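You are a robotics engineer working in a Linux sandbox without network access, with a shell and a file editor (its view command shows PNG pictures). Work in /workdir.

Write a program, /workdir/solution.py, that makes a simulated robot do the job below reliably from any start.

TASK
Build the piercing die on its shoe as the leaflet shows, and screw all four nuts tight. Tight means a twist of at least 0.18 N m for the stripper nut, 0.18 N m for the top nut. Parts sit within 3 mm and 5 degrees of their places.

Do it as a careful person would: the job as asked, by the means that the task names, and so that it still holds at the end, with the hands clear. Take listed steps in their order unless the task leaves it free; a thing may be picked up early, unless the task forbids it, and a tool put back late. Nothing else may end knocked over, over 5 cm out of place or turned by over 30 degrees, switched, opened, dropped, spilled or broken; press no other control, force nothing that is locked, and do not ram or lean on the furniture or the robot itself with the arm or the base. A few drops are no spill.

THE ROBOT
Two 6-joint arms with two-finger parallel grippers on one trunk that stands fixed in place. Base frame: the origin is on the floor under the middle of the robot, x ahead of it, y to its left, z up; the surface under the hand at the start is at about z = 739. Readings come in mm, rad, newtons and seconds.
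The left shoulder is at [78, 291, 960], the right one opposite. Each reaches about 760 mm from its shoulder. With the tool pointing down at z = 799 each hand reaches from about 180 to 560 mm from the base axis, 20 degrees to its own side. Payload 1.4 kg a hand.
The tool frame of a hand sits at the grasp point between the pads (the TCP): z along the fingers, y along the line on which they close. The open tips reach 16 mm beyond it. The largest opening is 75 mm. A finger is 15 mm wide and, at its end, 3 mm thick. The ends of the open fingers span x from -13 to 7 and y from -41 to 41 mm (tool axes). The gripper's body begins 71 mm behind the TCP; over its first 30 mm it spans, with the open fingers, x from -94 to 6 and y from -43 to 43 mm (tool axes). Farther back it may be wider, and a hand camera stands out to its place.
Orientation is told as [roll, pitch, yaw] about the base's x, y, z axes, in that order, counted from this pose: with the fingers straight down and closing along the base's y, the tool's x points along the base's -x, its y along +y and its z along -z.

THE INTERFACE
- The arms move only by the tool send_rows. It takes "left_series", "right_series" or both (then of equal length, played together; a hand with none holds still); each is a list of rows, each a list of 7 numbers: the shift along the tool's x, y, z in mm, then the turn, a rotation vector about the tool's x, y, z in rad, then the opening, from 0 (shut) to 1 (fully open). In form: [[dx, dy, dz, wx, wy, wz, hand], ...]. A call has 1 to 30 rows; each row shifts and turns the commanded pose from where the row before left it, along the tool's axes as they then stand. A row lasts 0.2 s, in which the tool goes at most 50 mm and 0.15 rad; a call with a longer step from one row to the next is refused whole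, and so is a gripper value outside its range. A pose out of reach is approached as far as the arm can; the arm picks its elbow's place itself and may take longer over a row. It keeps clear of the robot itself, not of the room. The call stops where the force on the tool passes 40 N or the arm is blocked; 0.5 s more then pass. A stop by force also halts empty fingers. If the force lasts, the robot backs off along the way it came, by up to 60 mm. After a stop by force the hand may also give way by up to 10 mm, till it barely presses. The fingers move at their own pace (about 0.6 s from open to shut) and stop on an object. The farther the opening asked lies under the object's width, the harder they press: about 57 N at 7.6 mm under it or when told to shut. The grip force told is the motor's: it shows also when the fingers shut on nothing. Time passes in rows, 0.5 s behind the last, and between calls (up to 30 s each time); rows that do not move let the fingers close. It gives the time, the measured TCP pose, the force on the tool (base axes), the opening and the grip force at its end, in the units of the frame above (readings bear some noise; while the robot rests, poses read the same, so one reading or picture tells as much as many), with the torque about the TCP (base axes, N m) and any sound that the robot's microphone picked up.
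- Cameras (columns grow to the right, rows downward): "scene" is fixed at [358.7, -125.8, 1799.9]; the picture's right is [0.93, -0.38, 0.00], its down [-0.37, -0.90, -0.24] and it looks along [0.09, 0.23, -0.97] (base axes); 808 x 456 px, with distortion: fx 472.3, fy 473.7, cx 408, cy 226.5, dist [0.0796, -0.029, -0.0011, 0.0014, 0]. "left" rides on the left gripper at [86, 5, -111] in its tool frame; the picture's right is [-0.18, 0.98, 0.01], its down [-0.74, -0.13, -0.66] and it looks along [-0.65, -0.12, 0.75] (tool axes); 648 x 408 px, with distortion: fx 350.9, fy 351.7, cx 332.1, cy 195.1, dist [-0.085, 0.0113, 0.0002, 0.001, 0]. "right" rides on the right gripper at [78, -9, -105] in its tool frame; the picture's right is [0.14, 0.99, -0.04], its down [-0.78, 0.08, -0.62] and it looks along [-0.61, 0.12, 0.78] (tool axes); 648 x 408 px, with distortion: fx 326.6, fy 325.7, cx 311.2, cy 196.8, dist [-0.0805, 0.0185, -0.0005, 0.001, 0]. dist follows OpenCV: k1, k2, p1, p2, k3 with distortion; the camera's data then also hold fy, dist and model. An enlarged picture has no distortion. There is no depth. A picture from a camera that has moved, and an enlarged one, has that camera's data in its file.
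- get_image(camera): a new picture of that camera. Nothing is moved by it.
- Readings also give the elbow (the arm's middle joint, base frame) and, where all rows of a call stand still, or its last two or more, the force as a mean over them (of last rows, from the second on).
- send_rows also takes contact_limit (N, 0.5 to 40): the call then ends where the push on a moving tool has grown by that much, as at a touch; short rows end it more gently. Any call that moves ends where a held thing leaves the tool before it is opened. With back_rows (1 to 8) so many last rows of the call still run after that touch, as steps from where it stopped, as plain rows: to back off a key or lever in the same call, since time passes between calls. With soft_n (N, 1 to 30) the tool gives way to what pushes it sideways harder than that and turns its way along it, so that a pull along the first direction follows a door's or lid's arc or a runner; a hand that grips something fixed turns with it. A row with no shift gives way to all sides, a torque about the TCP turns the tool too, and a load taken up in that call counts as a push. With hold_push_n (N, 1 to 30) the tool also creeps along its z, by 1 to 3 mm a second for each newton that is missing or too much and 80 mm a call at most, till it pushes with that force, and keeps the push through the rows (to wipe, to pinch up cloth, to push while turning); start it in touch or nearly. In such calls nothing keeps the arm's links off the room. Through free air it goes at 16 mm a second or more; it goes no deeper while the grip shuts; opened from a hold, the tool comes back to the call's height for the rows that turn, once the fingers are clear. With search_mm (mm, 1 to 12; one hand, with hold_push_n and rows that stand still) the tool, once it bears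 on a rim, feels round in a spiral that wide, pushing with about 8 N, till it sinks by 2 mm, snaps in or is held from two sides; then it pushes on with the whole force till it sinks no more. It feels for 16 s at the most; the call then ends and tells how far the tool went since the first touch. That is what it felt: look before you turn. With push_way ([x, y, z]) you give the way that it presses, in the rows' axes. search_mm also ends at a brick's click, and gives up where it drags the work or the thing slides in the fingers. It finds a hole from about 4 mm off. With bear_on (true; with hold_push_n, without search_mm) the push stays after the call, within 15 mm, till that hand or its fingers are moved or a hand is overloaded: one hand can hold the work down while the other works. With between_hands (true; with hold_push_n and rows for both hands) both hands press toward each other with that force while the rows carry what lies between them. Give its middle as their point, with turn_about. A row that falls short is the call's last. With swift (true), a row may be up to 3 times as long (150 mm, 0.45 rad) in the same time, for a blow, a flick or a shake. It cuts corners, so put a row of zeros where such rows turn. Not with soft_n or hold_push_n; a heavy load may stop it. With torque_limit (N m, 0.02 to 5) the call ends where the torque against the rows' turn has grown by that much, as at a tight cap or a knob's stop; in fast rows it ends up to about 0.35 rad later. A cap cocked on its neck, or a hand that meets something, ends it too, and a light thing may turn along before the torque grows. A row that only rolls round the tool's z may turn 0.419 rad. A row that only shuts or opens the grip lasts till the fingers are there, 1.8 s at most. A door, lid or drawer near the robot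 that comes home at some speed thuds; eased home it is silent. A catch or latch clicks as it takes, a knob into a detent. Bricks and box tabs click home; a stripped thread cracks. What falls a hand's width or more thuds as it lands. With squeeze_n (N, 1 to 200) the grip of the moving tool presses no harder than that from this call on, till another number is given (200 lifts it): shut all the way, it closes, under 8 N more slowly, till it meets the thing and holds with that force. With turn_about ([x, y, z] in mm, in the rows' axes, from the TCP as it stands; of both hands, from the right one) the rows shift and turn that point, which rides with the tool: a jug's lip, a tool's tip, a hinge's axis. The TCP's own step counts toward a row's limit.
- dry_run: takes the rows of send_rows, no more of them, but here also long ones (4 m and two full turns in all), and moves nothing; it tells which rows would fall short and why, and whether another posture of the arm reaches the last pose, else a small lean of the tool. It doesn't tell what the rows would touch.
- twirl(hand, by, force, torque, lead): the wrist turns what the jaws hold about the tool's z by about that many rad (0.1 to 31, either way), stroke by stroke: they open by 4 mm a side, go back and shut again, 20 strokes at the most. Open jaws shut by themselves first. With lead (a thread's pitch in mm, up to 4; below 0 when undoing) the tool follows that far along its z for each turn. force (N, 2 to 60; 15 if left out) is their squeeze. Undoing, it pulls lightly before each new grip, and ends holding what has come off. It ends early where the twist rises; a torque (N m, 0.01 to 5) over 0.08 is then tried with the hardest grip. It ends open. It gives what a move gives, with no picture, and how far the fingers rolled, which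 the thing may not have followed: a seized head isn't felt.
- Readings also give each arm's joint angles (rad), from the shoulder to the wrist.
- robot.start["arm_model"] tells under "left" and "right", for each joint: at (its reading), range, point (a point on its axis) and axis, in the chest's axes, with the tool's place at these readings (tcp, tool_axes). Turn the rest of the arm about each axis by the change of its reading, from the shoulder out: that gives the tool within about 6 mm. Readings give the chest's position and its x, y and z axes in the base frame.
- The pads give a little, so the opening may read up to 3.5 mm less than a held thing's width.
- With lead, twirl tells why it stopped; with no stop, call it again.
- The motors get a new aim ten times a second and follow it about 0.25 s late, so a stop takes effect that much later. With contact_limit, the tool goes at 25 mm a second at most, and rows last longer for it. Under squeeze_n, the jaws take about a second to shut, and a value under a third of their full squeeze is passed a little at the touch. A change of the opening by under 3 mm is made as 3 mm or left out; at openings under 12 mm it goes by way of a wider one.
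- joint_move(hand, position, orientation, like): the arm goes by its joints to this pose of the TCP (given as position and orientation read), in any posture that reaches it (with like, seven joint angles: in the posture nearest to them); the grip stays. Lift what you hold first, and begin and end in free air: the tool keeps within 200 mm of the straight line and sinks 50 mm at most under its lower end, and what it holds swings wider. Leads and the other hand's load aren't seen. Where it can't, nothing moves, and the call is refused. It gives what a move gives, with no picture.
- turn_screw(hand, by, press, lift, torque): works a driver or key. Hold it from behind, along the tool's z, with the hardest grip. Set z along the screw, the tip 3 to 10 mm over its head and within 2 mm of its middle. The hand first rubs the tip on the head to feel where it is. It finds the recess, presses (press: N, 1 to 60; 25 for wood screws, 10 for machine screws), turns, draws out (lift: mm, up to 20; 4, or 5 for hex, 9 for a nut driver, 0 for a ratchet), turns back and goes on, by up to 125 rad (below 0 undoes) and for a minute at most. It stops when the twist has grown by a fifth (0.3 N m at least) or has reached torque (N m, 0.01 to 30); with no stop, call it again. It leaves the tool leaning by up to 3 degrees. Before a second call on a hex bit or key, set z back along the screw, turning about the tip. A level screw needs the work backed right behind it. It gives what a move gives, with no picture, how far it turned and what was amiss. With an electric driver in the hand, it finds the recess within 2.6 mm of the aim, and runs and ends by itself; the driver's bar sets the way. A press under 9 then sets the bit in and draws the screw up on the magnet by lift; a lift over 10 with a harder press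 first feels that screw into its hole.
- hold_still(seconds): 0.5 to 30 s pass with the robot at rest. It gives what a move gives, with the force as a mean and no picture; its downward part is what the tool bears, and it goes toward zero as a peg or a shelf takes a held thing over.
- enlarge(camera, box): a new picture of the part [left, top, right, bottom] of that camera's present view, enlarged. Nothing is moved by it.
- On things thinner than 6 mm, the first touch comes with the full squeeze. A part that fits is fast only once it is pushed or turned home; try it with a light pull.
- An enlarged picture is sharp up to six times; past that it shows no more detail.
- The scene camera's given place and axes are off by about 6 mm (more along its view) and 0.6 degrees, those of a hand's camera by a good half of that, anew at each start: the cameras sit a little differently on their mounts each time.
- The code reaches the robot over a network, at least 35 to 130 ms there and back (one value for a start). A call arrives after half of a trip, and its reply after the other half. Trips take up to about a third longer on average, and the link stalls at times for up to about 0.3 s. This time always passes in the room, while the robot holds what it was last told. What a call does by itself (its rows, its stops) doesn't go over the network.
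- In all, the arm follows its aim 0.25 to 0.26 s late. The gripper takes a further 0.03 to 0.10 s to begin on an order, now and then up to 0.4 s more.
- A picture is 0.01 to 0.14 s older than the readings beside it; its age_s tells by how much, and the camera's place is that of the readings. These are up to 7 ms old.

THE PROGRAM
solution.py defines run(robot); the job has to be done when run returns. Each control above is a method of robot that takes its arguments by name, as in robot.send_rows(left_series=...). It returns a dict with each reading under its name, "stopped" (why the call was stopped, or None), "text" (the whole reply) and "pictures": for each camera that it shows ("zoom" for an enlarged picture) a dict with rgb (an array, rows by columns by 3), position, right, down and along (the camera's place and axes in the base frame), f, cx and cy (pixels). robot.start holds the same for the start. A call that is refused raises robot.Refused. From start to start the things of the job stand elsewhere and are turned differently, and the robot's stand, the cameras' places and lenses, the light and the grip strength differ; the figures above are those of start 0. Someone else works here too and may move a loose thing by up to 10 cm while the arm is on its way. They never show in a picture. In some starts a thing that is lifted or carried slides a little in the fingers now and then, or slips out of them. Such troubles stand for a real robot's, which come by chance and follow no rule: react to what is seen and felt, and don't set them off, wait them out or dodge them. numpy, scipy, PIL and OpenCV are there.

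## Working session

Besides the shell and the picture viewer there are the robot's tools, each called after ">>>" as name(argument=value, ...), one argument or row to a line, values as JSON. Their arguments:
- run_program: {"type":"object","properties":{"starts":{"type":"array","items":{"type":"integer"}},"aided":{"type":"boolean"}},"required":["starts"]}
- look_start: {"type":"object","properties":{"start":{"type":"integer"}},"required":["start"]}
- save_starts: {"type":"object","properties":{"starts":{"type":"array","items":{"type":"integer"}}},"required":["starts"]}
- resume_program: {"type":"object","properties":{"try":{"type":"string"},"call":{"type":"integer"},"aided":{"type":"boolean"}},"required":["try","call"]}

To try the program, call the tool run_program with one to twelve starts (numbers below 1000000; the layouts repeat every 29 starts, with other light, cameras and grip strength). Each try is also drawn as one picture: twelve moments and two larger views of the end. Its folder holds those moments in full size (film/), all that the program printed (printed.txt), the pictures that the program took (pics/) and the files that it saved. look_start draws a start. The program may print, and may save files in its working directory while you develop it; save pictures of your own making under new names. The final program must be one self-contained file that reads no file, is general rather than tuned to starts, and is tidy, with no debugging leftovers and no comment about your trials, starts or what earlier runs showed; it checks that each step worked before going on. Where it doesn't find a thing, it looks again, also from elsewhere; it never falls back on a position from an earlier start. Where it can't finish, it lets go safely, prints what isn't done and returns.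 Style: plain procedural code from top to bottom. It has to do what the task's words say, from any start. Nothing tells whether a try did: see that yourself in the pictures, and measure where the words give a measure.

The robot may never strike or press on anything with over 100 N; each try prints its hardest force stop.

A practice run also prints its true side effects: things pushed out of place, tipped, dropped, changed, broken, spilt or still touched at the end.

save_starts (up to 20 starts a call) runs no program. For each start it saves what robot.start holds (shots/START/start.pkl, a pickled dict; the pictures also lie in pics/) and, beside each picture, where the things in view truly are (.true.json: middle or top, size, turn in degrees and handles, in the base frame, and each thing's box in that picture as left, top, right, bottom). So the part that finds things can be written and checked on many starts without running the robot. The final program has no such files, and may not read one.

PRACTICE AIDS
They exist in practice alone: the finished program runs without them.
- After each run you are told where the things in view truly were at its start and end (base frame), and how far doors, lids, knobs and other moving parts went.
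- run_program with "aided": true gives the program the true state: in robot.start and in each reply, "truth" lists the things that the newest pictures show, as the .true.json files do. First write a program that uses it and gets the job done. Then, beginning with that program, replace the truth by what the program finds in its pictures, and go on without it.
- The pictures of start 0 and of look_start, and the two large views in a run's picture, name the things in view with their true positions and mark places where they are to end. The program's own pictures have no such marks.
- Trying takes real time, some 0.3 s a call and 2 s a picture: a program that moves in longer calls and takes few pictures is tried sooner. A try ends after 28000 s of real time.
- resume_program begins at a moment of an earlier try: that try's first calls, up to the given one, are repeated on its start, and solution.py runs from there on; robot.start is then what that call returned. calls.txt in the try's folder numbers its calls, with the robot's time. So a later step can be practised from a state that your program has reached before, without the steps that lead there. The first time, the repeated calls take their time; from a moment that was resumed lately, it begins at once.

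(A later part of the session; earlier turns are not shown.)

View /workdir/tmp/a.png

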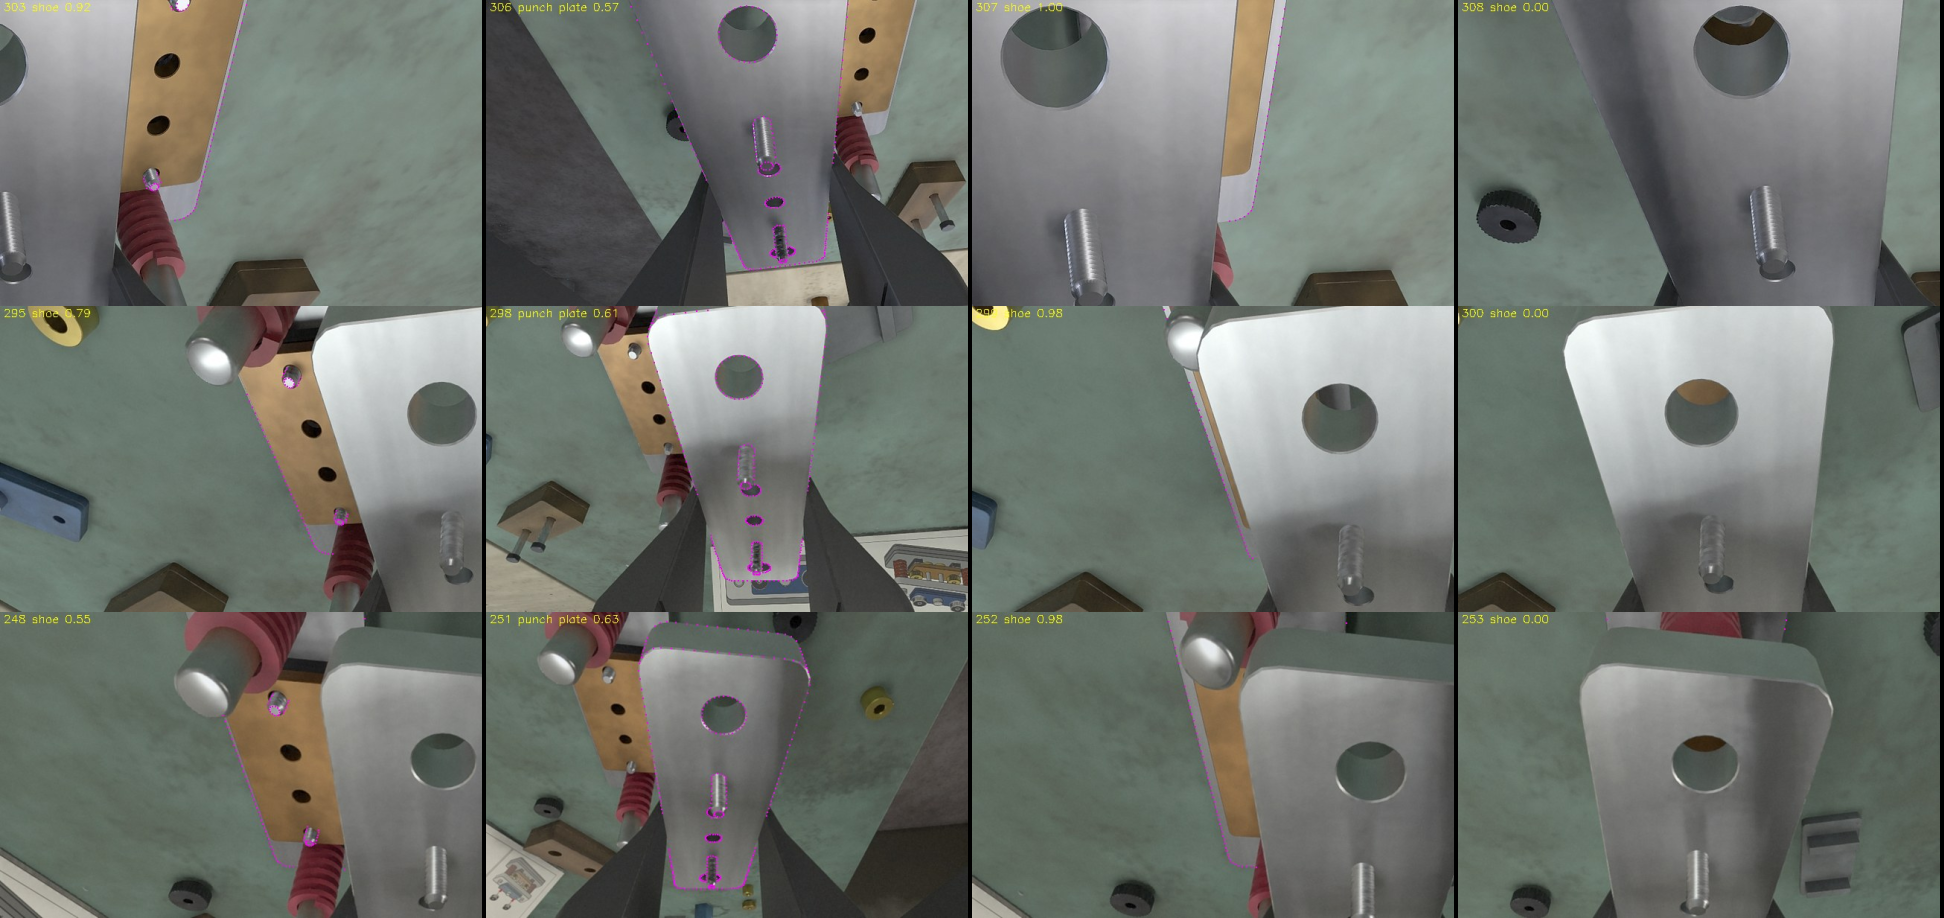

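```bash
cd /workdir && cat tmp/sv2.py | head -60; cat tmp/kn.py; grep -nE "fit .*(die spring|guide pillar)" runs/036_start4/log.txt | cut -c1-130 | head -60
```

```text
SRC='/workdir/src'
exec(open('/workdir/dev/hooks.py').read())
import json,re
D.quiet=1;log=lambda *a:None;D.save=False
def pics_of(d):
    F=sorted((f for f in glob.glob(d+'/pics/*[a-z].json') if 'true' not in f),key=lambda f:int(os.path.basename(f).split('_')[0]))[3:]
    C=[int(l.split()[0]) for l in open(d+'/calls.txt') if l.split()[0].isdigit() and l.split()[3] in('enlarge','get_image')]
    return dict(zip(C,F))
def read(f):
    p=json.load(open(f));p['rgb']=np.array(Image.open(f[:-4]+'png').convert('RGB'));return p
def load(d):
    """survey views of a run"""
    if os.path.exists(d+'/survey.pkl'):
        restore(None,d+'/state_cal.pkl');V=pickle.load(open(d+'/survey.pkl','rb'))['views']
        for v in V: v.hand=min(HANDS,key=lambda h:abs(arms[h].lens-v.lens).sum())
    else:
        restore(None,d+'/state_survey.pkl');V=[]
        last=int(re.findall(r'CHECKPOINT survey call (\d+)',open(d+'/log.txt').read())[0])
        for c,f in pics_of(d).items():
            h=f.split('_')[-1][:-5]
            if c<=last and h in HANDS:
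                p=read(f);a=arms[h];cp=camera_pose(p);cp[:3,:3]=rotation(rotation_vector(cp));a.reading=cp@inverse(a.told_mount);a.pose=true_pose(a,a.reading);a.opening=0
                if not hasattr(a,'greys'): a.greys=[np.ones(3)]
                V.append(make_view(p,a));V[-1].hand=h
    for t in world.things: t.shape=SHAPES.get(t.kind,t.shape)
    for h in HANDS:
        if len(getattr(arms[h],'greys',[]))>1: continue
        G=[colours_of(v,world.shoe) for v in V if v.hand==h];G=[np.median(g,0) for g in G if g is not None and len(g)>100];g=np.median([g/g.mean() for g in G],0)
        for v in V:
            if v.hand==h: v.grey=g
    return V
DIRS=sorted(os.path.dirname(f) for f in glob.glob('/workdir/runs/*/survey.pkl')+glob.glob('/workdir/runs/032*/state_survey.pkl'))
def crop(v,p,r=45,n=160):
    c=carry(inverse(v.pose),p);q=pixels(v.lens,c);h=r*v.lens[0,0]/c[2]
    M=np.array([[2*h/n,0,q[0]-h],[0,2*h/n,q[1]-h]]);return cv2.warpAffine(v.rgb,M,(n,n),flags=cv2.INTER_CUBIC|cv2.WARP_INVERSE_MAP)
exec(open('/workdir/tmp/sv2.py').read())
def coarse(view,dist,grain,blur=0):
    if not grain: return view
    s=min(1,dist/view.lens[0,0]/grain)
    rgb=cv2.resize(view.rgb,None,fx=s,fy=s,interpolation=cv2.INTER_AREA)
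    if blur: rgb=cv2.GaussianBlur(rgb,(0,0),blur)
    lens=view.lens*[[s],[s],[1]];lens[:2,2]+=(s-1)/2
    return Record(**{**vars(view),'rgb':rgb,'lens':lens,'levels':{}})
def cases(pat,key,maxn=6):
    for d in sorted(glob.glob(pat)):
        if not os.path.exists(d+'/state_survey.pkl'): continue
        restore(None,d+'/state_survey.pkl');world.things=[]
        P=pics_of(d);C=sorted({int(c) for c in re.findall(r'\[(\d+) \d+\] +'+key,open(d+'/log.txt').read())})
        for c in C[::max(1,len(C)//maxn)][:maxn]:
            if c in P: yield d,c,make_view(read(P[c]))
if __name__=='__main__':
  R=[];out=[]
  for d,c,v in cases('/workdir/runs/033_*',r'fit \[\d+\] stripper nut'):
    best=None
    for dist in (125,135,147,160,175,190):
        t=new_thing('stripper nut',frame(carry(v.pose,[0,0,dist])-7*UP));w=coarse(v,dist,.6)
        f=fit_thing([w],t,[20,20,20,.03,.03,.1],start=search_picture(w,t,15))
        if not best or f.share>best.share: best=f
    t.pose=best.pose;dist=length(middle_of(t)-v.pose[:3,3]);s=unit(middle_of(t)-v.pose[:3,3]);row=[]
    for g,b in ((0,0),(.3,0),(.45,0),(.6,0),(.75,0),(.45,.7)):
        f=fit_thing([coarse(v,dist,g,b)],t,[20,20,20,.003,.003,.1]);e=difference(t.pose,f.pose)[:3];row+=[f.share,e@s,length(e-(e@s)*s)]
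    R.append(row);out.append((d,c,t.pose));print(d[-7:],c,'%.0f'%dist,np.array(row))
  R=np.array(R);print(np.median(R,0));print(R.std(0));pickle.dump(out,open('/workdir/tmp/kn.pkl','wb'))
235:[217 302]    fit [106] guide pillar share 0.71 118 d [-0.3  -0.18  0.94  0.   -0.    0.  ]
236:[217 302]    fit [107] guide pillar share 0.71 118 d [-0.3  -0.19  0.96  0.   -0.    0.  ]
237:[217 302]    fit [108] guide pillar share 0.71 118 d [-0.28 -0.19  0.94  0.   -0.    0.  ]
239:[220 304]    fit [109] guide pillar share 0.7 118 d [-0.47 -1.29  0.79  0.   -0.    0.  ]
241:[223 307]    fit [110] guide pillar share 0.73 116 d [-1.23 -0.56 -1.94  0.   -0.    0.  ]
244:[227 312]    fit [111] guide pillar share 0.91 86 d [ 2.92 -0.54  1.88 -0.19 -2.41 -0.02]
249:[230 317]    fit [115] guide pillar share 0.91 88 d [ 0.17  0.2   0.46 -0.14 -0.21 -0.  ]
251:[233 319]    fit [117] guide pillar share 0.81 88 d [ 0.01  0.42  0.45 -0.06 -0.1   0.  ]
254:[237 323]    fit [119] guide pillar share 0.83 64 d [-0.21  1.23  0.01  0.67  0.35 -0.  ]
258:[240 325]    fit [121] guide pillar share 0.84 62 d [-0.43  0.45 -0.12  0.07  0.02 -0.  ]
262:[244 328]    fit [123] guide pillar share 0.8 59 d [-0.1   0.32  0.51 -0.02 -0.06 -0.  ]
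266:[249 334]    fit [125] guide pillar share 0.81 55 d [ 0.22  0.13  0.75 -0.36 -0.19  0.  ]
280:[259 348]    fit [130] guide pillar share 0.82 116 d [-0.71 -1.38  0.59  0.   -0.    0.  ]
281:[259 348]    fit [131] guide pillar share 0.82 116 d [-0.72 -1.38  0.59  0.   -0.    0.  ]
282:[259 348]    fit [132] guide pillar share 0.82 116 d [-0.72 -1.38  0.6   0.   -0.    0.  ]
284:[262 351]    fit [133] guide pillar share 0.84 118 d [-0.43  2.03  0.57  0.   -0.    0.  ]
286:[265 354]    fit [134] guide pillar share 0.77 116 d [-0.63 -1.74 -1.45  0.   -0.    0.  ]
289:[268 358]    fit [135] guide pillar share 0.91 94 d [ 1.08 -0.13 -0.31  0.07 -1.71  0.  ]
294:[271 362]    fit [139] guide pillar share 0.8 96 d [-0.08  0.47  0.47 -0.33  0.09  0.  ]
296:[274 364]    fit [141] guide pillar share 0.82 96 d [-0.41  0.54  0.28 -0.4   0.21 -0.  ]
299:[278 367]    fit [143] guide pillar share 0.82 72 d [-0.7   1.33  0.3   0.25  0.3   0.  ]
303:[281 369]    fit [145] guide pillar share 0.79 72 d [ 0.12  0.94  0.57 -0.    0.04  0.  ]
307:[285 373]    fit [147] guide pillar share 0.83 70 d [ 0.4   1.14  0.66  0.1   0.01 -0.  ]
310:[288 375]    fit [149] guide pillar share 0.78 70 d [-0.43  0.92  1.01  0.02  0.05 -0.  ]
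314:[292 379]    fit [151] guide pillar share 0.76 64 d [-0.29  0.9   0.54  0.07  0.04 -0.  ]
318:[296 382]    fit [153] guide pillar share 0.76 60 d [ 0.31  0.74  0.64 -0.11 -0.11  0.  ]
332:[304 395]    fit [158] die spring share 0.0 137 d [ 0.37 -4.86 -4.9   0.    0.    0.  ]
333:[304 395]    fit [159] die spring share 0.24 137 d [ 0.01 -7.14 -9.43  0.    0.    0.  ]
334:[304 395]    fit [160] die spring share 0.08 138 d [-0.07 -6.93 -9.07  0.    0.    0.  ]
348:[311 405]    fit [163] die spring share 0.58 140 d [ 1.65  3.02 -3.97  0.    0.    0.  ]
349:[311 405]    fit [164] die spring share 0.58 139 d [ 1.6   3.   -3.91  0.    0.    0.  ]
350:[311 405]    fit [165] die spring share 0.58 140 d [ 1.66  3.03 -3.99  0.    0.    0.  ]
352:[314 408]    fit [166] die spring share 0.49 139 d [-0.31 -2.16  0.18  0.    0.    0.  ]
354:[316 410]    fit [167] die spring share 0.51 140 d [ 0.3  -0.82 -0.1   0.    0.    0.  ]
357:[319 413]    fit [168] die spring share 0.49 90 d [-0.31 -0.19  0.21 -0.23 -0.    0.  ]
358:[319 413]    fit [169] die spring share 0.5 90 d [-0.38 -0.25  0.48 -0.12 -0.72  0.01]
359:[319 413]    fit [170] die spring share 0.52 90 d [-4.16 -1.64  0.83 -2.28  4.91 -0.15]
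360:[319 413]    fit [171] die spring share 0.5 90 d [ 3.35  1.14 -0.4   1.95 -6.14 -0.06]
361:[319 413]    fit [172] die spring share 0.38 107 d [-5.42 -2.18 -1.66 -1.7   3.68 -0.14]
362:[319 413]    fit [173] die spring share 0.34 69 d [ 4.01  1.43  4.31 -0.69  2.73 -0.1 ]
367:[323 421]    fit [177] die spring share 0.45 90 d [-0.24  0.14 -0.05 -0.05  0.06 -0.  ]
368:[323 421]    fit [178] die spring share 0.45 91 d [-0.27  0.12  0.16 -0.61 -0.49 -0.  ]
369:[323 421]    fit [179] die spring share 0.53 97 d [-2.29  1.36 -0.38 -0.75 -1.05 -0.02]
370:[323 421]    fit [180] die spring share 0.46 90 d [ 3.14 -1.98 -0.65 -3.66 -5.54 -0.13]
371:[323 421]    fit [181] die spring share 0.53 103 d [-5.89  3.54 -0.9   2.97  5.2  -0.14]
372:[323 421]    fit [182] die spring share 0.33 72 d [ 4.27 -2.66  3.46  0.12 -1.16 -0.19]
374:[326 423]    fit [184] die spring share 0.5 92 d [-0.79  0.33  0.8   0.42  0.84 -0.01]
375:[326 423]    fit [185] die spring share 0.49 94 d [-1.01  0.44  1.42 -0.33  0.17 -0.  ]
376:[326 423]    fit [186] die spring share 0.34 115 d [-2.35  1.18 -1.81  1.02  2.11 -0.07]
377:[326 423]    fit [187] die spring share 0.49 90 d [ 1.05 -0.79  1.8   0.03  0.47  0.02]
378:[326 423]    fit [188] die spring share 0.33 111 d [-6.19  3.59 -1.96  4.89  8.2  -0.41]
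379:[326 423]    fit [189] die spring share 0.48 90 d [ 4.66 -3.07  0.14 -3.26 -4.86 -0.02]
382:[329 426]    fit [191] die spring share 0.51 92 d [-0.61  0.16  0.5   0.41  0.39 -0.01]
385:[332 428]    fit [193] die spring share 0.49 89 d [-1.27  0.94  2.21  1.43  2.78 -0.06]
388:[335 431]    fit [195] die spring share 0.51 90 d [-0.78  0.35  0.31  0.54  0.99 -0.01]
391:[339 435]    fit [197] die spring share 0.56 83 d [ 0.03 -0.07  0.28 -0.06  0.22  0.01]
394:[342 438]    fit [199] die spring share 0.49 90 d [-0.16  0.07 -0.65  0.03  0.27  0.  ]
397:[345 440]    fit [201] die spring share 0.5 89 d [ 0.59 -0.24  0.48  0.07  0.07 -0.  ]
400:[349 445]    fit [203] die spring share 0.51 90 d [-0.05 -0.25 -0.29  0.07  0.12 -0.  ]
404:[359 460]    fit [205] die spring share 0.55 50 d [ 0.8  -0.56  0.8   0.6   0.5  -0.02]
```

```bash
cd /workdir && python3 dev/sh.py 3 036_start4 c223 c230 c237 c316 c323 c335
```

```text
(no output)
```

View /workdir/tmp/a.png

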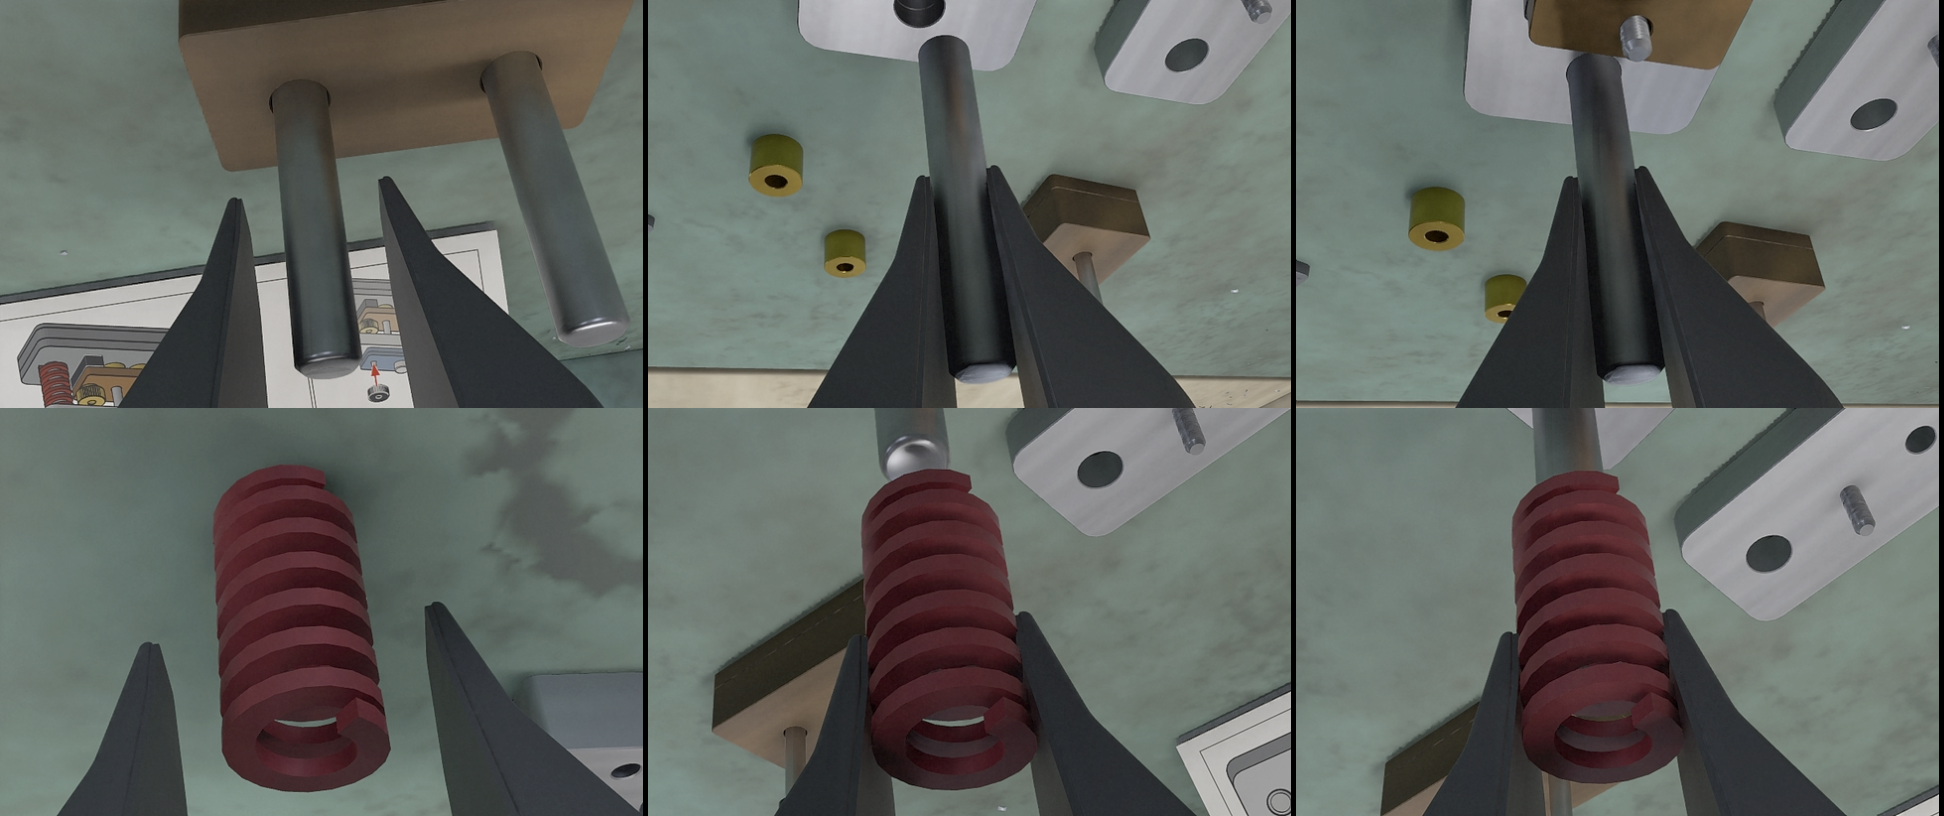

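```bash
cd /workdir && awk -F'[][ ]' '$2>=250 && $2<=263' runs/036_start17/log.txt | cut -c1-150;  awk -F'[][ ]' '$2>=284 && $2<=288' runs/036_start17/log.txt | cut -c1-150; awk -F'[][ ]' '$2>=562 && $2<=571' runs/036_start8/log.txt | cut -c1-150
```

```text
[252 354]    fit [122] shoe share 0.67 216 d [-0.24  0.17 -0.03 -0.18 -0.31  0.03]
[253 354]    fit [123] guide pillar share 0.82 58 d [-0.65  0.59  0.27  0.25  0.21  0.  ]
[253 354]   miss [ -0.8   0.7 -10.8   0.3   0.3   0.1] axis [  0.1   0.2 -11.6] push 1.04
[254 356]    bear 1 10 15.37 over floor 7.93
[255 356]    fit [124] shoe share 0.61 215 d [-0.17  1.38 -2.78 -0.15 -0.16  0.07]
[256 356]    fit [125] guide pillar share 0.82 59 d [-0.58  0.6   0.08  0.24  0.15  0.  ]
[256 356]   miss [ -0.8   0.8 -10.7   0.3   0.4   0. ] axis [  0.1   0.3 -11.6] push 15.37
[259 362]    bear 3 28 28.19 over floor 5.3
[261 363]    fit [126] shoe share 0.2 234 d [-0.1  -3.4   2.16 -0.47 -0.76 -0.73]
[262 363]    fit [127] shoe share 0.24 234 d [ 0.31 -3.36  2.91 -0.45 -1.33 -1.07]
[262 363]    fit [128] shoe share 0.19 256 d [-4.22 -1.9   6.63 -1.07 -0.63 -1.34]
[262 363]    fit [129] shoe share 0.3 207 d [ 3.65 -4.62 -1.42 -0.2  -0.59 -1.59]
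[262 363] RAISE miss_of Unfinished the shoe is out of sight at miss_of 187
[285 388]    bear 4 28 28.39 over floor -0.57
[287 389]    fit [143] shoe share 0.21 236 d [ 0.4  -2.05  3.73 -0.83 -0.81 -0.68]
[288 389]    fit [144] shoe share 0.2 234 d [-0.03 -1.99  3.87 -0.63 -0.53 -0.06]
[288 389]    fit [145] shoe share 0.2 241 d [-1.17  2.75  5.49 -0.95 -0.01 -0.29]
[288 389]    fit [146] shoe share 0.27 207 d [ 5.46 -4.04 -3.25 -0.61 -0.69 -1.58]
[288 389] RAISE miss_of Unfinished the shoe is out of sight at miss_of 187
[562 718]    fit [305] shoe share 0.66 87 d [-2.35 -3.17  0.01  0.02  0.23 -0.08]
[562 718]    fit [306] shoe share 0.66 87 d [-2.35 -3.17  0.01  0.02  0.23 -0.09]
[562 718]    fit [307] shoe share 0.66 87 d [-2.36 -3.18  0.    0.02  0.24 -0.08]
[563 718]    fit [308] guide pillar share 0.6 101 d [-2.77  3.42 -1.88  1.49  1.58 -0.  ]
[565 720]    fit [309] shoe share 0.62 39 d [-1.12  2.32 -1.72  0.1   0.22  0.78]
[566 720]    fit [310] guide pillar share 0.32 101 d [ 0.29 -0.34 -2.21 -0.7  -0.23 -0.03]
[566 720]    fit [311] guide pillar share 0.43 101 d [-0.61 -1.69 -6.    3.7   5.55 -0.16]
[566 720]    fit [312] guide pillar share 0.47 101 d [-0.29 -2.7  -2.17  0.23  3.38 -0.48]
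[566 720]    fit [313] guide pillar share 0.32 99 d [ 3.97 -4.49 -5.73 -0.31 -0.48 -0.01]
[566 720]    fit [314] guide pillar share 0.32 101 d [ 0.95 -2.94 -5.28  2.1   2.85 -0.29]
[566 720]    fit [315] guide pillar share 0.41 97 d [  8.42 -12.44  -4.84  -6.7   -3.17   0.01]
[566 720]   miss [-20.3  20.5 -30.    0.5  -1.4   1. ] axis [-18.5  18.  -32.6] push 0.0
[569 724]    fit [316] shoe share 0.15 48 d [ 4.78  4.01 -0.96  0.39  0.1  -1.78]
[570 724]    fit [317] shoe share 0.14 50 d [11.08  0.26 -4.26  0.29  0.24 -3.76]
[570 724]    fit [318] shoe share 0.13 40 d [12.95 -0.51 -4.36  0.16  0.02 -4.71]
[570 724]    fit [319] shoe share 0.19 48 d [ 6.34  1.87 -3.64  0.28 -0.05 -0.37]
[570 724] RAISE miss_of Unfinished the shoe is out of sight at miss_of 187
```

```bash
cd /workdir && python3 dev/sh.py 3 036_start17 124 126 143 036_start8 305 308 316; grep -n "GRIP" runs/036_start8/log.txt | cut -c1-200; grep -n "GRIP.*pillar" runs/036_start2/log.txt runs/036_start17/log.txt| cut -c1-220; cat src/60_plan.py
```

```text
120:[136 236] GRIP strip guide(375,201,-0.0 y70 l0) left cost 1.31 take (375,202,763 y70 t0) give (471,82,785 y-95 t0)
157:[167 277] GRIP strip guide(318,163,-0.0 y33 l0) left cost 2.96 take (317,164,763 y-57 t15) give (462,15,785 y-5 t15)
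194:[198 311] GRIP stripper plate(400,-131,15.5 y28 l0) right cost 3.11 take (398,-132,773 y28 t20) give (467,46,791 y85 t20)
234:[232 353] GRIP guide pillar(585,374,7.7 y117 l0) left cost 1.14 take (582,373,814 y7 t20) give (472,115,812 y-85 t20)
475:[465 573] GRIP guide pillar(361,1,4.7 y-0 l0) left cost 1.62 take (361,1,811 y-10 t5) give (457,106,809 y60 t5)
502:[481 604] GRIP guide pillar(355,-6,11.8 y-105 l90) right cost 4.26 take (337,-71,766 y75 t45) give (352,-35,816 y150 t45)
534:[508 650] GRIP guide pillar(361,-36,8.7 y0 l0) left cost 2.12 take (361,-34,815 y-80 t15) give (456,106,809 y-0 t15)
580:[548 698] GRIP guide pillar(609,327,7.7 y117 l0) left cost 1.43 take (605,327,814 y7 t25) give (458,-14,808 y-50 t25)
runs/036_start2/log.txt:277:[269 402] GRIP guide pillar(625,107,8.5 y90 l0) left cost 2.96 take (620,109,809 y-20 t35) give (481,-116,807 y-46 t35)
runs/036_start2/log.txt:329:[317 456] GRIP guide pillar(625,49,8.5 y90 l0) left cost 3.68 take (619,52,809 y-20 t40) give (475,26,809 y-76 t40)
runs/036_start17/log.txt:228:[224 317] GRIP guide pillar(662,182,8.0 y80 l0) left cost 3.57 take (657,183,796 y-10 t35) give (570,74,790 y-24 t35)
runs/036_start17/log.txt:318:[313 415] GRIP guide pillar(671,235,8.0 y80 l0) left cost 4.06 take (665,236,795 y-10 t40) give (559,-61,790 y-35 t40)

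# ---------------------------------------------------------- choosing grasps

TILTS = np.radians(np.arange(-45, 61, 5))
YAWS = np.radians(np.arange(0, 360, 10))
HALF_TURN = upright((0, 0, 0), np.pi)


def grasp_frames(grip):
    """The tool's poses in a part's frame for one of its grips, by yaw and tilt."""
    x, y, height, _, closing = grip
    yaws = YAWS if closing is None else [closing, closing + np.pi]
    tilted = np.array([frame(axes=tool_axes(0, tilt)) @ frame(-TIP - [6 * np.sin(tilt), 0, 0]) for tilt in TILTS])
    return np.array([upright(np.array([x, y, height]) * world.scale, yaw) for yaw in yaws])[:, None] @ tilted


def off_bench(points):
    """How far points lie outside the stretch of bench on which the parts were laid out."""
    return (points @ PRISM_FACES[:16].T - world.bench).max(-1)


def pose_costs(arm, poses, opening, rise, things):
    """How awkward each pose is, and the same one higher by rise; infinite where it cannot be taken."""
    margin = np.minimum(joint_margin(arm, poses), joint_margin(arm, shifted(poses, rise * UP)))
    room, far_room, overhang = np.zeros((3, *margin.shape))
    balls = hand_points(arm, opening)
    body, fingers = balls[balls[:, 3] > 0], balls[balls[:, 3] == 0]
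    usable = (margin > .015) & (poses[..., 2, :3] @ TIP + poses[..., 2, 3] > world.table - .5)
    far_room[usable] = clearance(poses[usable], body, things)
    usable = far_room > 0
    room[usable] = clearance(shifted(poses[usable], 3 * UP), fingers, things, bench=False)
    points = body[:, :3] @ poses[usable][:, :3, :3].transpose(0, 2, 1) + poses[usable][:, None, :3, 3]
    overhang[usable] = ((off_bench(points) + body[:, 3] - .6 * (points[..., 2] - world.table)) * (points[..., 0] > 300)).max(1)
    costs = 6 * np.exp(-margin / .07) + 10 * np.exp(-room / 2.5) + 6 * np.exp(-far_room / 6) + np.clip(overhang / 15 - 3, 0, 4)
    return np.where(room > .5, costs + world.variety * world.chance.random(costs.shape), np.inf)


def clockwise_room(costs):
    """How far the hand can turn clockwise from each yaw."""
    free = np.array([np.roll(costs < 9, count, 0) for count in range(len(YAWS))])
    return np.cumprod(free, 0)[1:].sum(0) * YAWS[1]


def lift_for(thing):
    """How far a part is drawn straight up when it is taken."""
    return 37 if thing.kind in ('guide pillar', 'headed punch') else 15


def best_grasp(thing, goal, rise, fetching=False):
    """The hand and grasp with which a thing is best taken to a goal and lowered onto it by rise, or None."""
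    best = None
    form = thing.shape
    for rank, grip in enumerate(form.grips + form.handles * fetching):
        frames = grasp_frames(grip)
        width = grip[3] * world.scale
        opening = min(FULL_OPENING, width + 18)
        for arm in arms.values():
            taking = pose_costs(arm, thing.pose @ frames, opening, lift_for(thing), world.things) + min(rank, 1)
            taking += 6 * (TILTS - .1) ** 2 + world.variety * world.chance.random()
            if not fetching:
                steepness = unit((frames[0] @ arm.mount)[:, :3, 3])[:, 2]       # a flat view does not show the fit well
                taking += np.where(TILTS > -.2, np.exp((.55 - steepness) / .075), np.inf)
            for end in [] if np.isinf(taking).all() else [goal] if form.circular else [goal, goal @ HALF_TURN]:
                giving = pose_costs(arm, end @ frames, width + 3, rise, obstacles(thing))
                if thing.kind.endswith('nut') and not fetching:
                    sweep = clockwise_room(giving)
                    giving = np.where(sweep > 1, giving + 8 * np.exp(-sweep), np.inf)
                total = giving + (taking.min(0) if form.circular else taking)
                give, tilt = np.unravel_index(total.argmin(), total.shape)
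                hold = frames[taking[:, tilt].argmin() if form.circular else give, tilt]
                if total.min() < (best.cost if best else np.inf):
                    best = Record(cost=total.min(), arm=arm, thing=thing, frame=hold, width=width, opening=opening,
                                  goal=end @ frames[give, tilt] @ inverse(hold))
    return best


def best_strokes(nut):
    """The hand, its pose from the nut's foot and the sweep with which a nut is best turned."""
    grip = nut.shape.grips[0]
    frames = grasp_frames(grip)
    plans = []
    for arm in arms.values():
        costs = pose_costs(arm, shifted(frames, nut.pose[:3, 3] - 6 * UP), grip[3] * world.scale + 9, 22, obstacles(nut))
        sweeps = clockwise_room(costs)
        worth = sweeps - 3 * (TILTS - .15) ** 2
        best = np.unravel_index(worth.argmax(), worth.shape)
        plans.append(Record(worth=worth[best], arm=arm, frame=frames[best], sweep=sweeps[best]))
    return max(plans, key=lambda plan: plan.worth)


def free_spots(thing, radius=0.):
    """Upright poses on the bench at which a thing, or a disc of that radius, keeps clear of all others, and their room."""
    long, wide, corner = np.maximum(solids_of(thing)[0, 2:5], radius)
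    places = np.array([(x, y, world.table) for x in range(280, 560, 20) for y in range(-340, 350, 20)])
    places = places[off_bench(places) < 10 - long / 3]
    poses = np.array([upright(place, yaw) for place in places for yaw in YAWS[:1 if thing.shape.circular or radius else 18:3]])
    rim = np.vstack([outline(0, 0, long * part, wide * part, corner * part, 0, 8)[0] for part in (1, .5)])
    room = clearance(poses, np.c_[rim, np.zeros(len(rim))], obstacles(thing), bench=False)
    return poses[room > 8], room[room > 8]


def best_spot(arm):
    """Where the held part is best put down."""
    spots, room = free_spots(arm.held)
    turns = np.array([upright((0, 0, 0), yaw) for yaw in YAWS[::6 if arm.held.shape.circular else 18]])
    poses = spots[:, None] @ turns
    costs = pose_costs(arm, poses @ inverse(arm.hold), arm.width + 18, 15, obstacles(arm.held))
    costs += ((length(spots[:, :2, 3] - [370, 0]) - 6 * room) / 50)[:, None]
    if np.isinf(costs).all():
        raise Unfinished('there is no room to put the %s down' % arm.held.kind)
    return poses[np.unravel_index(costs.argmin(), costs.shape)]


def best_relay(thing, goal, rise):
    """A grasp that takes a thing to a free spot from which it can be taken to its goal, or None."""
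    spots, room = free_spots(thing)
    costs = length(spots[:, :2, 3] - [370, 0]) - 6 * room + 40 * abs(spots[:, 1, 0])
    start, best = thing.pose, None
    for _ in range(25):
        if not np.isfinite(costs).any() or best and best.cost < 14:
            break
        spot = spots[costs.argmin()]
        costs[(length(spots[:, :2, 3] - spot[:2, 3]) < 50) & (spots[:, 0, 0] == spot[0, 0])] = np.inf
        first = best_grasp(thing, spot, 15, True)
        thing.pose = spot
        second = first and best_grasp(thing, goal, rise)
        thing.pose = start
        if second and (not best or first.cost + second.cost < best.cost):
            first.cost += second.cost
            best = first
    return best


def best_tumble(thing):
    """A grasp that gives a fallen part a quarter turn toward upright, or else takes it to where that can be done; or None."""
    waist, width = np.array(thing.shape.waist) * world.scale
    tall, upside_down = thing.shape.top > 30, lean_of(thing.pose) > 2.4
    opening = min(FULL_OPENING, width + 18)
    point = carry(thing.pose, waist * UP)
    height = point[2] - box_corners(thing)[:, 2].min()
    frames = shifted(grasp_frames((0, 0, 0, 0, 0))[0], -min(4.5, height - 2.5) * UP)
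    yaws = YAWS if upside_down else yaw_of(thing.pose) + np.array([0, np.pi])
    takes = np.array([upright(point, yaw) for yaw in yaws])[:, None] @ frames
    spots = np.array([spot @ upright((0, 0, 0), yaw) for spot in free_spots(thing, 15 + waist / 2)[0][::3] for yaw in YAWS[::3]])
    leans = np.arctan2(thing.pose[0, 2] * np.cos(yaws) + thing.pose[1, 2] * np.sin(yaws), thing.pose[2, 2])
    left = abs(abs(wrapped(leans[:, None, None] + TILTS[:, None] - TILTS)) - upside_down * np.pi / 2)
    left = np.where(left < (.05 if tall else .28 if upside_down else .45), 12 * left, np.inf)
    plans = []
    for arm in arms.values():
        taking = pose_costs(arm, takes, opening, 15, world.things)
        gives, moves = (shifted(spots[:, None] @ frames, (rise + 3) * UP) for rise in (max(waist, width / 2 * upside_down), height))
        giving, moving = (pose_costs(arm, poses, opening, 15, obstacles(thing)) + length(spots[:, None, :2, 3] - [400, 0]) / 100
                          for poses in (gives, moves))
        total = taking[:, :, None] + giving.min(0) + left
        yaw, first, last = np.unravel_index(total.argmin(), total.shape)
        plans.append((total.min(), arm, takes[yaw, first], gives[giving[:, last].argmin(), last]))
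        later = (moving[:, :, None] + giving.min(0) + left[:, None]).min((2, 3))
        total = taking[:, None] + moving + later[:, :, None] + 6 * TILTS ** 2 + 5
        yaw, spot, tilt = np.unravel_index(total.argmin(), total.shape)
        plans.append((total.min(), arm, takes[yaw, tilt], moves[spot, tilt]))
    cost, arm, take, give = min(plans, key=lambda plan: plan[0])
    if np.isfinite(cost):
        return Record(cost=cost, arm=arm, thing=thing, frame=inverse(thing.pose) @ take, width=width, opening=opening,
                      goal=give @ inverse(take) @ thing.pose)
```

View /workdir/tmp/a.png

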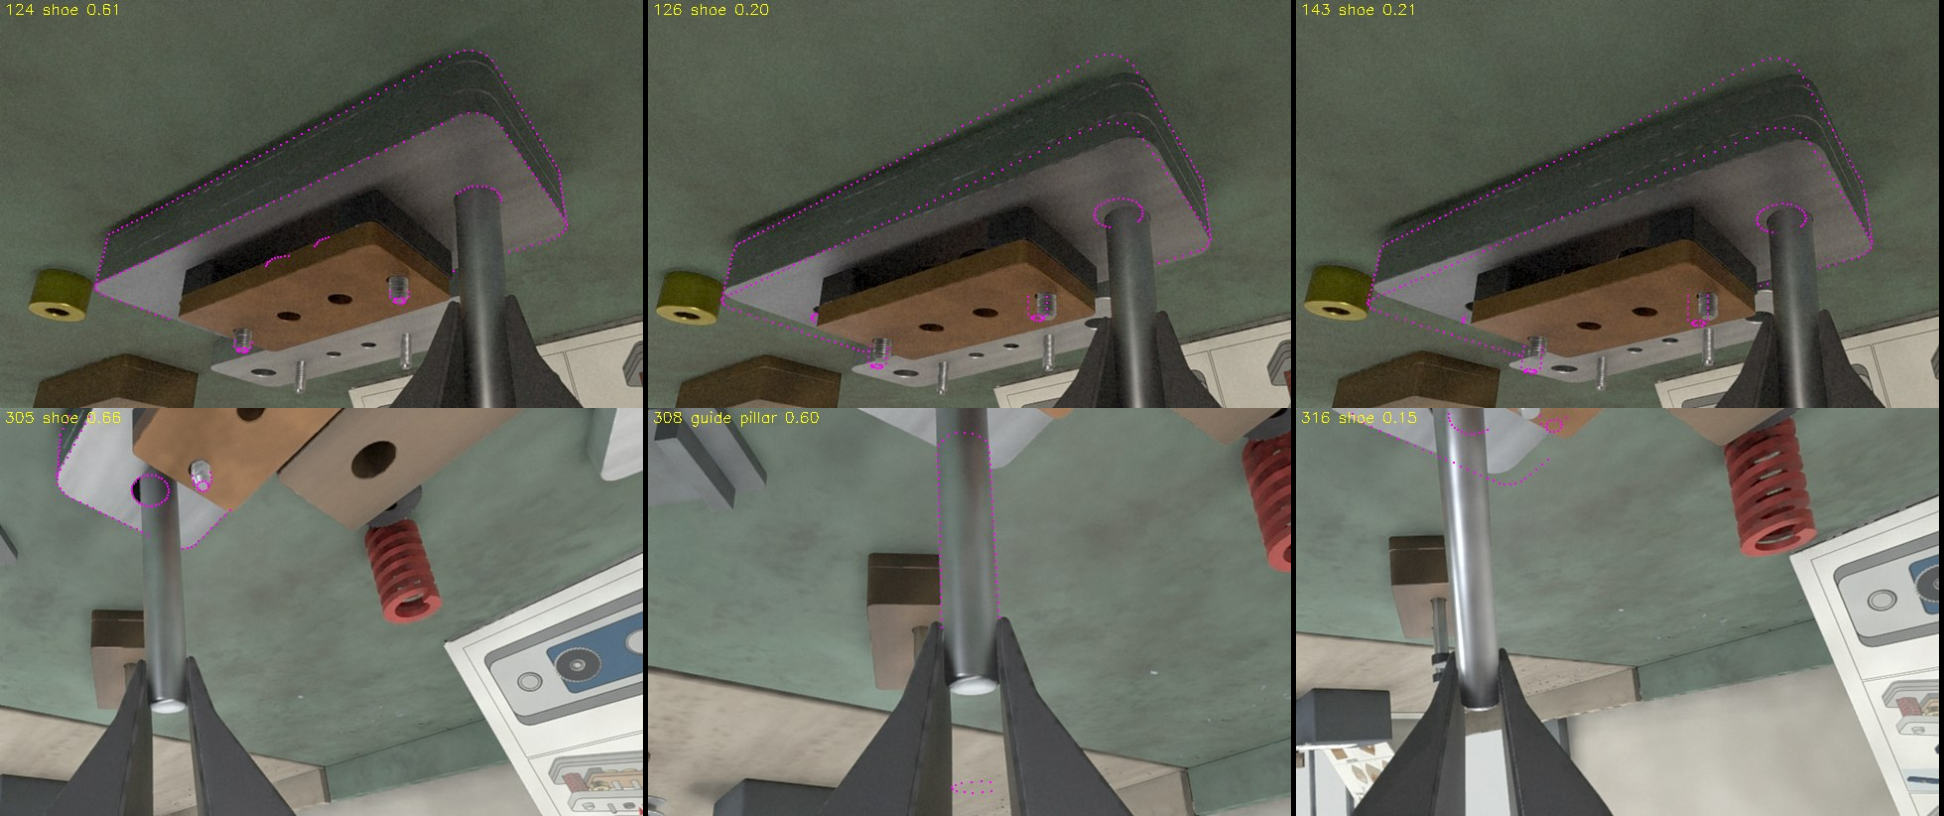

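```bash
cd /workdir && awk -F'[][ ]' '$2>=548 && $2<=563' runs/036_start8/log.txt | cut -c1-150; grep -E "^ *(55[6-9]|56[0-2]) " runs/036_start8/calls.txt | cut -c1-300; python3 dev/sh.py 3 036_start8 303 304 308 036_start17 c252 c255 c261;  grep -E "^ *(25[4-9]|26[0-2]) " runs/036_start17/calls.txt | cut -c1-300
```

```text
[548 698]    height 1.08 298
[548 698] DONE guide pillar 66 wall 2493
[548 698] CHECKPOINT 5 call 548
[548 698] FIT guide pillar -66
[548 698] GRIP guide pillar(609,327,7.7 y117 l0) left cost 1.43 take (605,327,814 y7 t25) give (458,-14,808 y-50 t25)
[549 701]    travel left (605,327,886 y7 t25) miss [-1.5  0.7  0.1 -0.2  0.1  0.3]
[550 701]    fit [299] guide pillar share 0.54 116 d [ 2.25 -0.94  0.05  0.    0.    0.  ]
[550 701]    fit [300] guide pillar share 0.54 116 d [ 2.24 -0.94  0.06  0.    0.    0.  ]
[550 701]    fit [301] guide pillar share 0.54 116 d [ 2.24 -0.94  0.06  0.    0.    0.  ]
[553 705]    steer 3 [ 0.5  0.1  0.6  0.  -0.   0. ]
[554 705]    fit [302] guide pillar share 0.49 116 d [0.06 0.4  0.68 0.   0.   0.  ]
[555 707]    steer 1 [-0.4  0.6  0.6 -0.1 -0.  -0.1]
[556 707]    fit [303] guide pillar share 0.56 114 d [ 0.04  0.83 -1.75  0.    0.    0.  ]
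[557 708]    steer 1 [ 0.  -0.7 -0.3  0.1  0.1 -0. ]
[558 710]   gripped 12.4 of 13.37 guide pillar(611,327,6.7 y117 l0)
[560 712]    fit [304] guide pillar share 0.58 93 d [-1.52  0.02 -2.91  0.1   0.28 -0.  ]
[561 718]    travel left (459,-15,846 y-50 t25) miss [ 0.9 -1.9  8.1 -0.8 -1.  -0.2]
[562 718]    fit [305] shoe share 0.66 87 d [-2.35 -3.17  0.01  0.02  0.23 -0.08]
[562 718]    fit [306] shoe share 0.66 87 d [-2.35 -3.17  0.01  0.02  0.23 -0.09]
[562 718]    fit [307] shoe share 0.66 87 d [-2.36 -3.18  0.    0.02  0.24 -0.08]
[563 718]    fit [308] guide pillar share 0.6 101 d [-2.77  3.42 -1.88  1.49  1.58 -0.  ]
556 707.1 s enlarge
557 708.1 s send_rows
558 709.5 s send_rows
559 712.0 s send_rows
560 712.0 s enlarge
561 717.5 s send_rows
562 717.6 s enlarge
254 356.2 s send_rows
255 356.4 s enlarge
256 356.5 s enlarge
257 358.4 s send_rows
258 360.0 s send_rows
259 361.7 s send_rows
260 363.3 s send_rows
261 363.4 s enlarge
262 363.7 s enlarge
```

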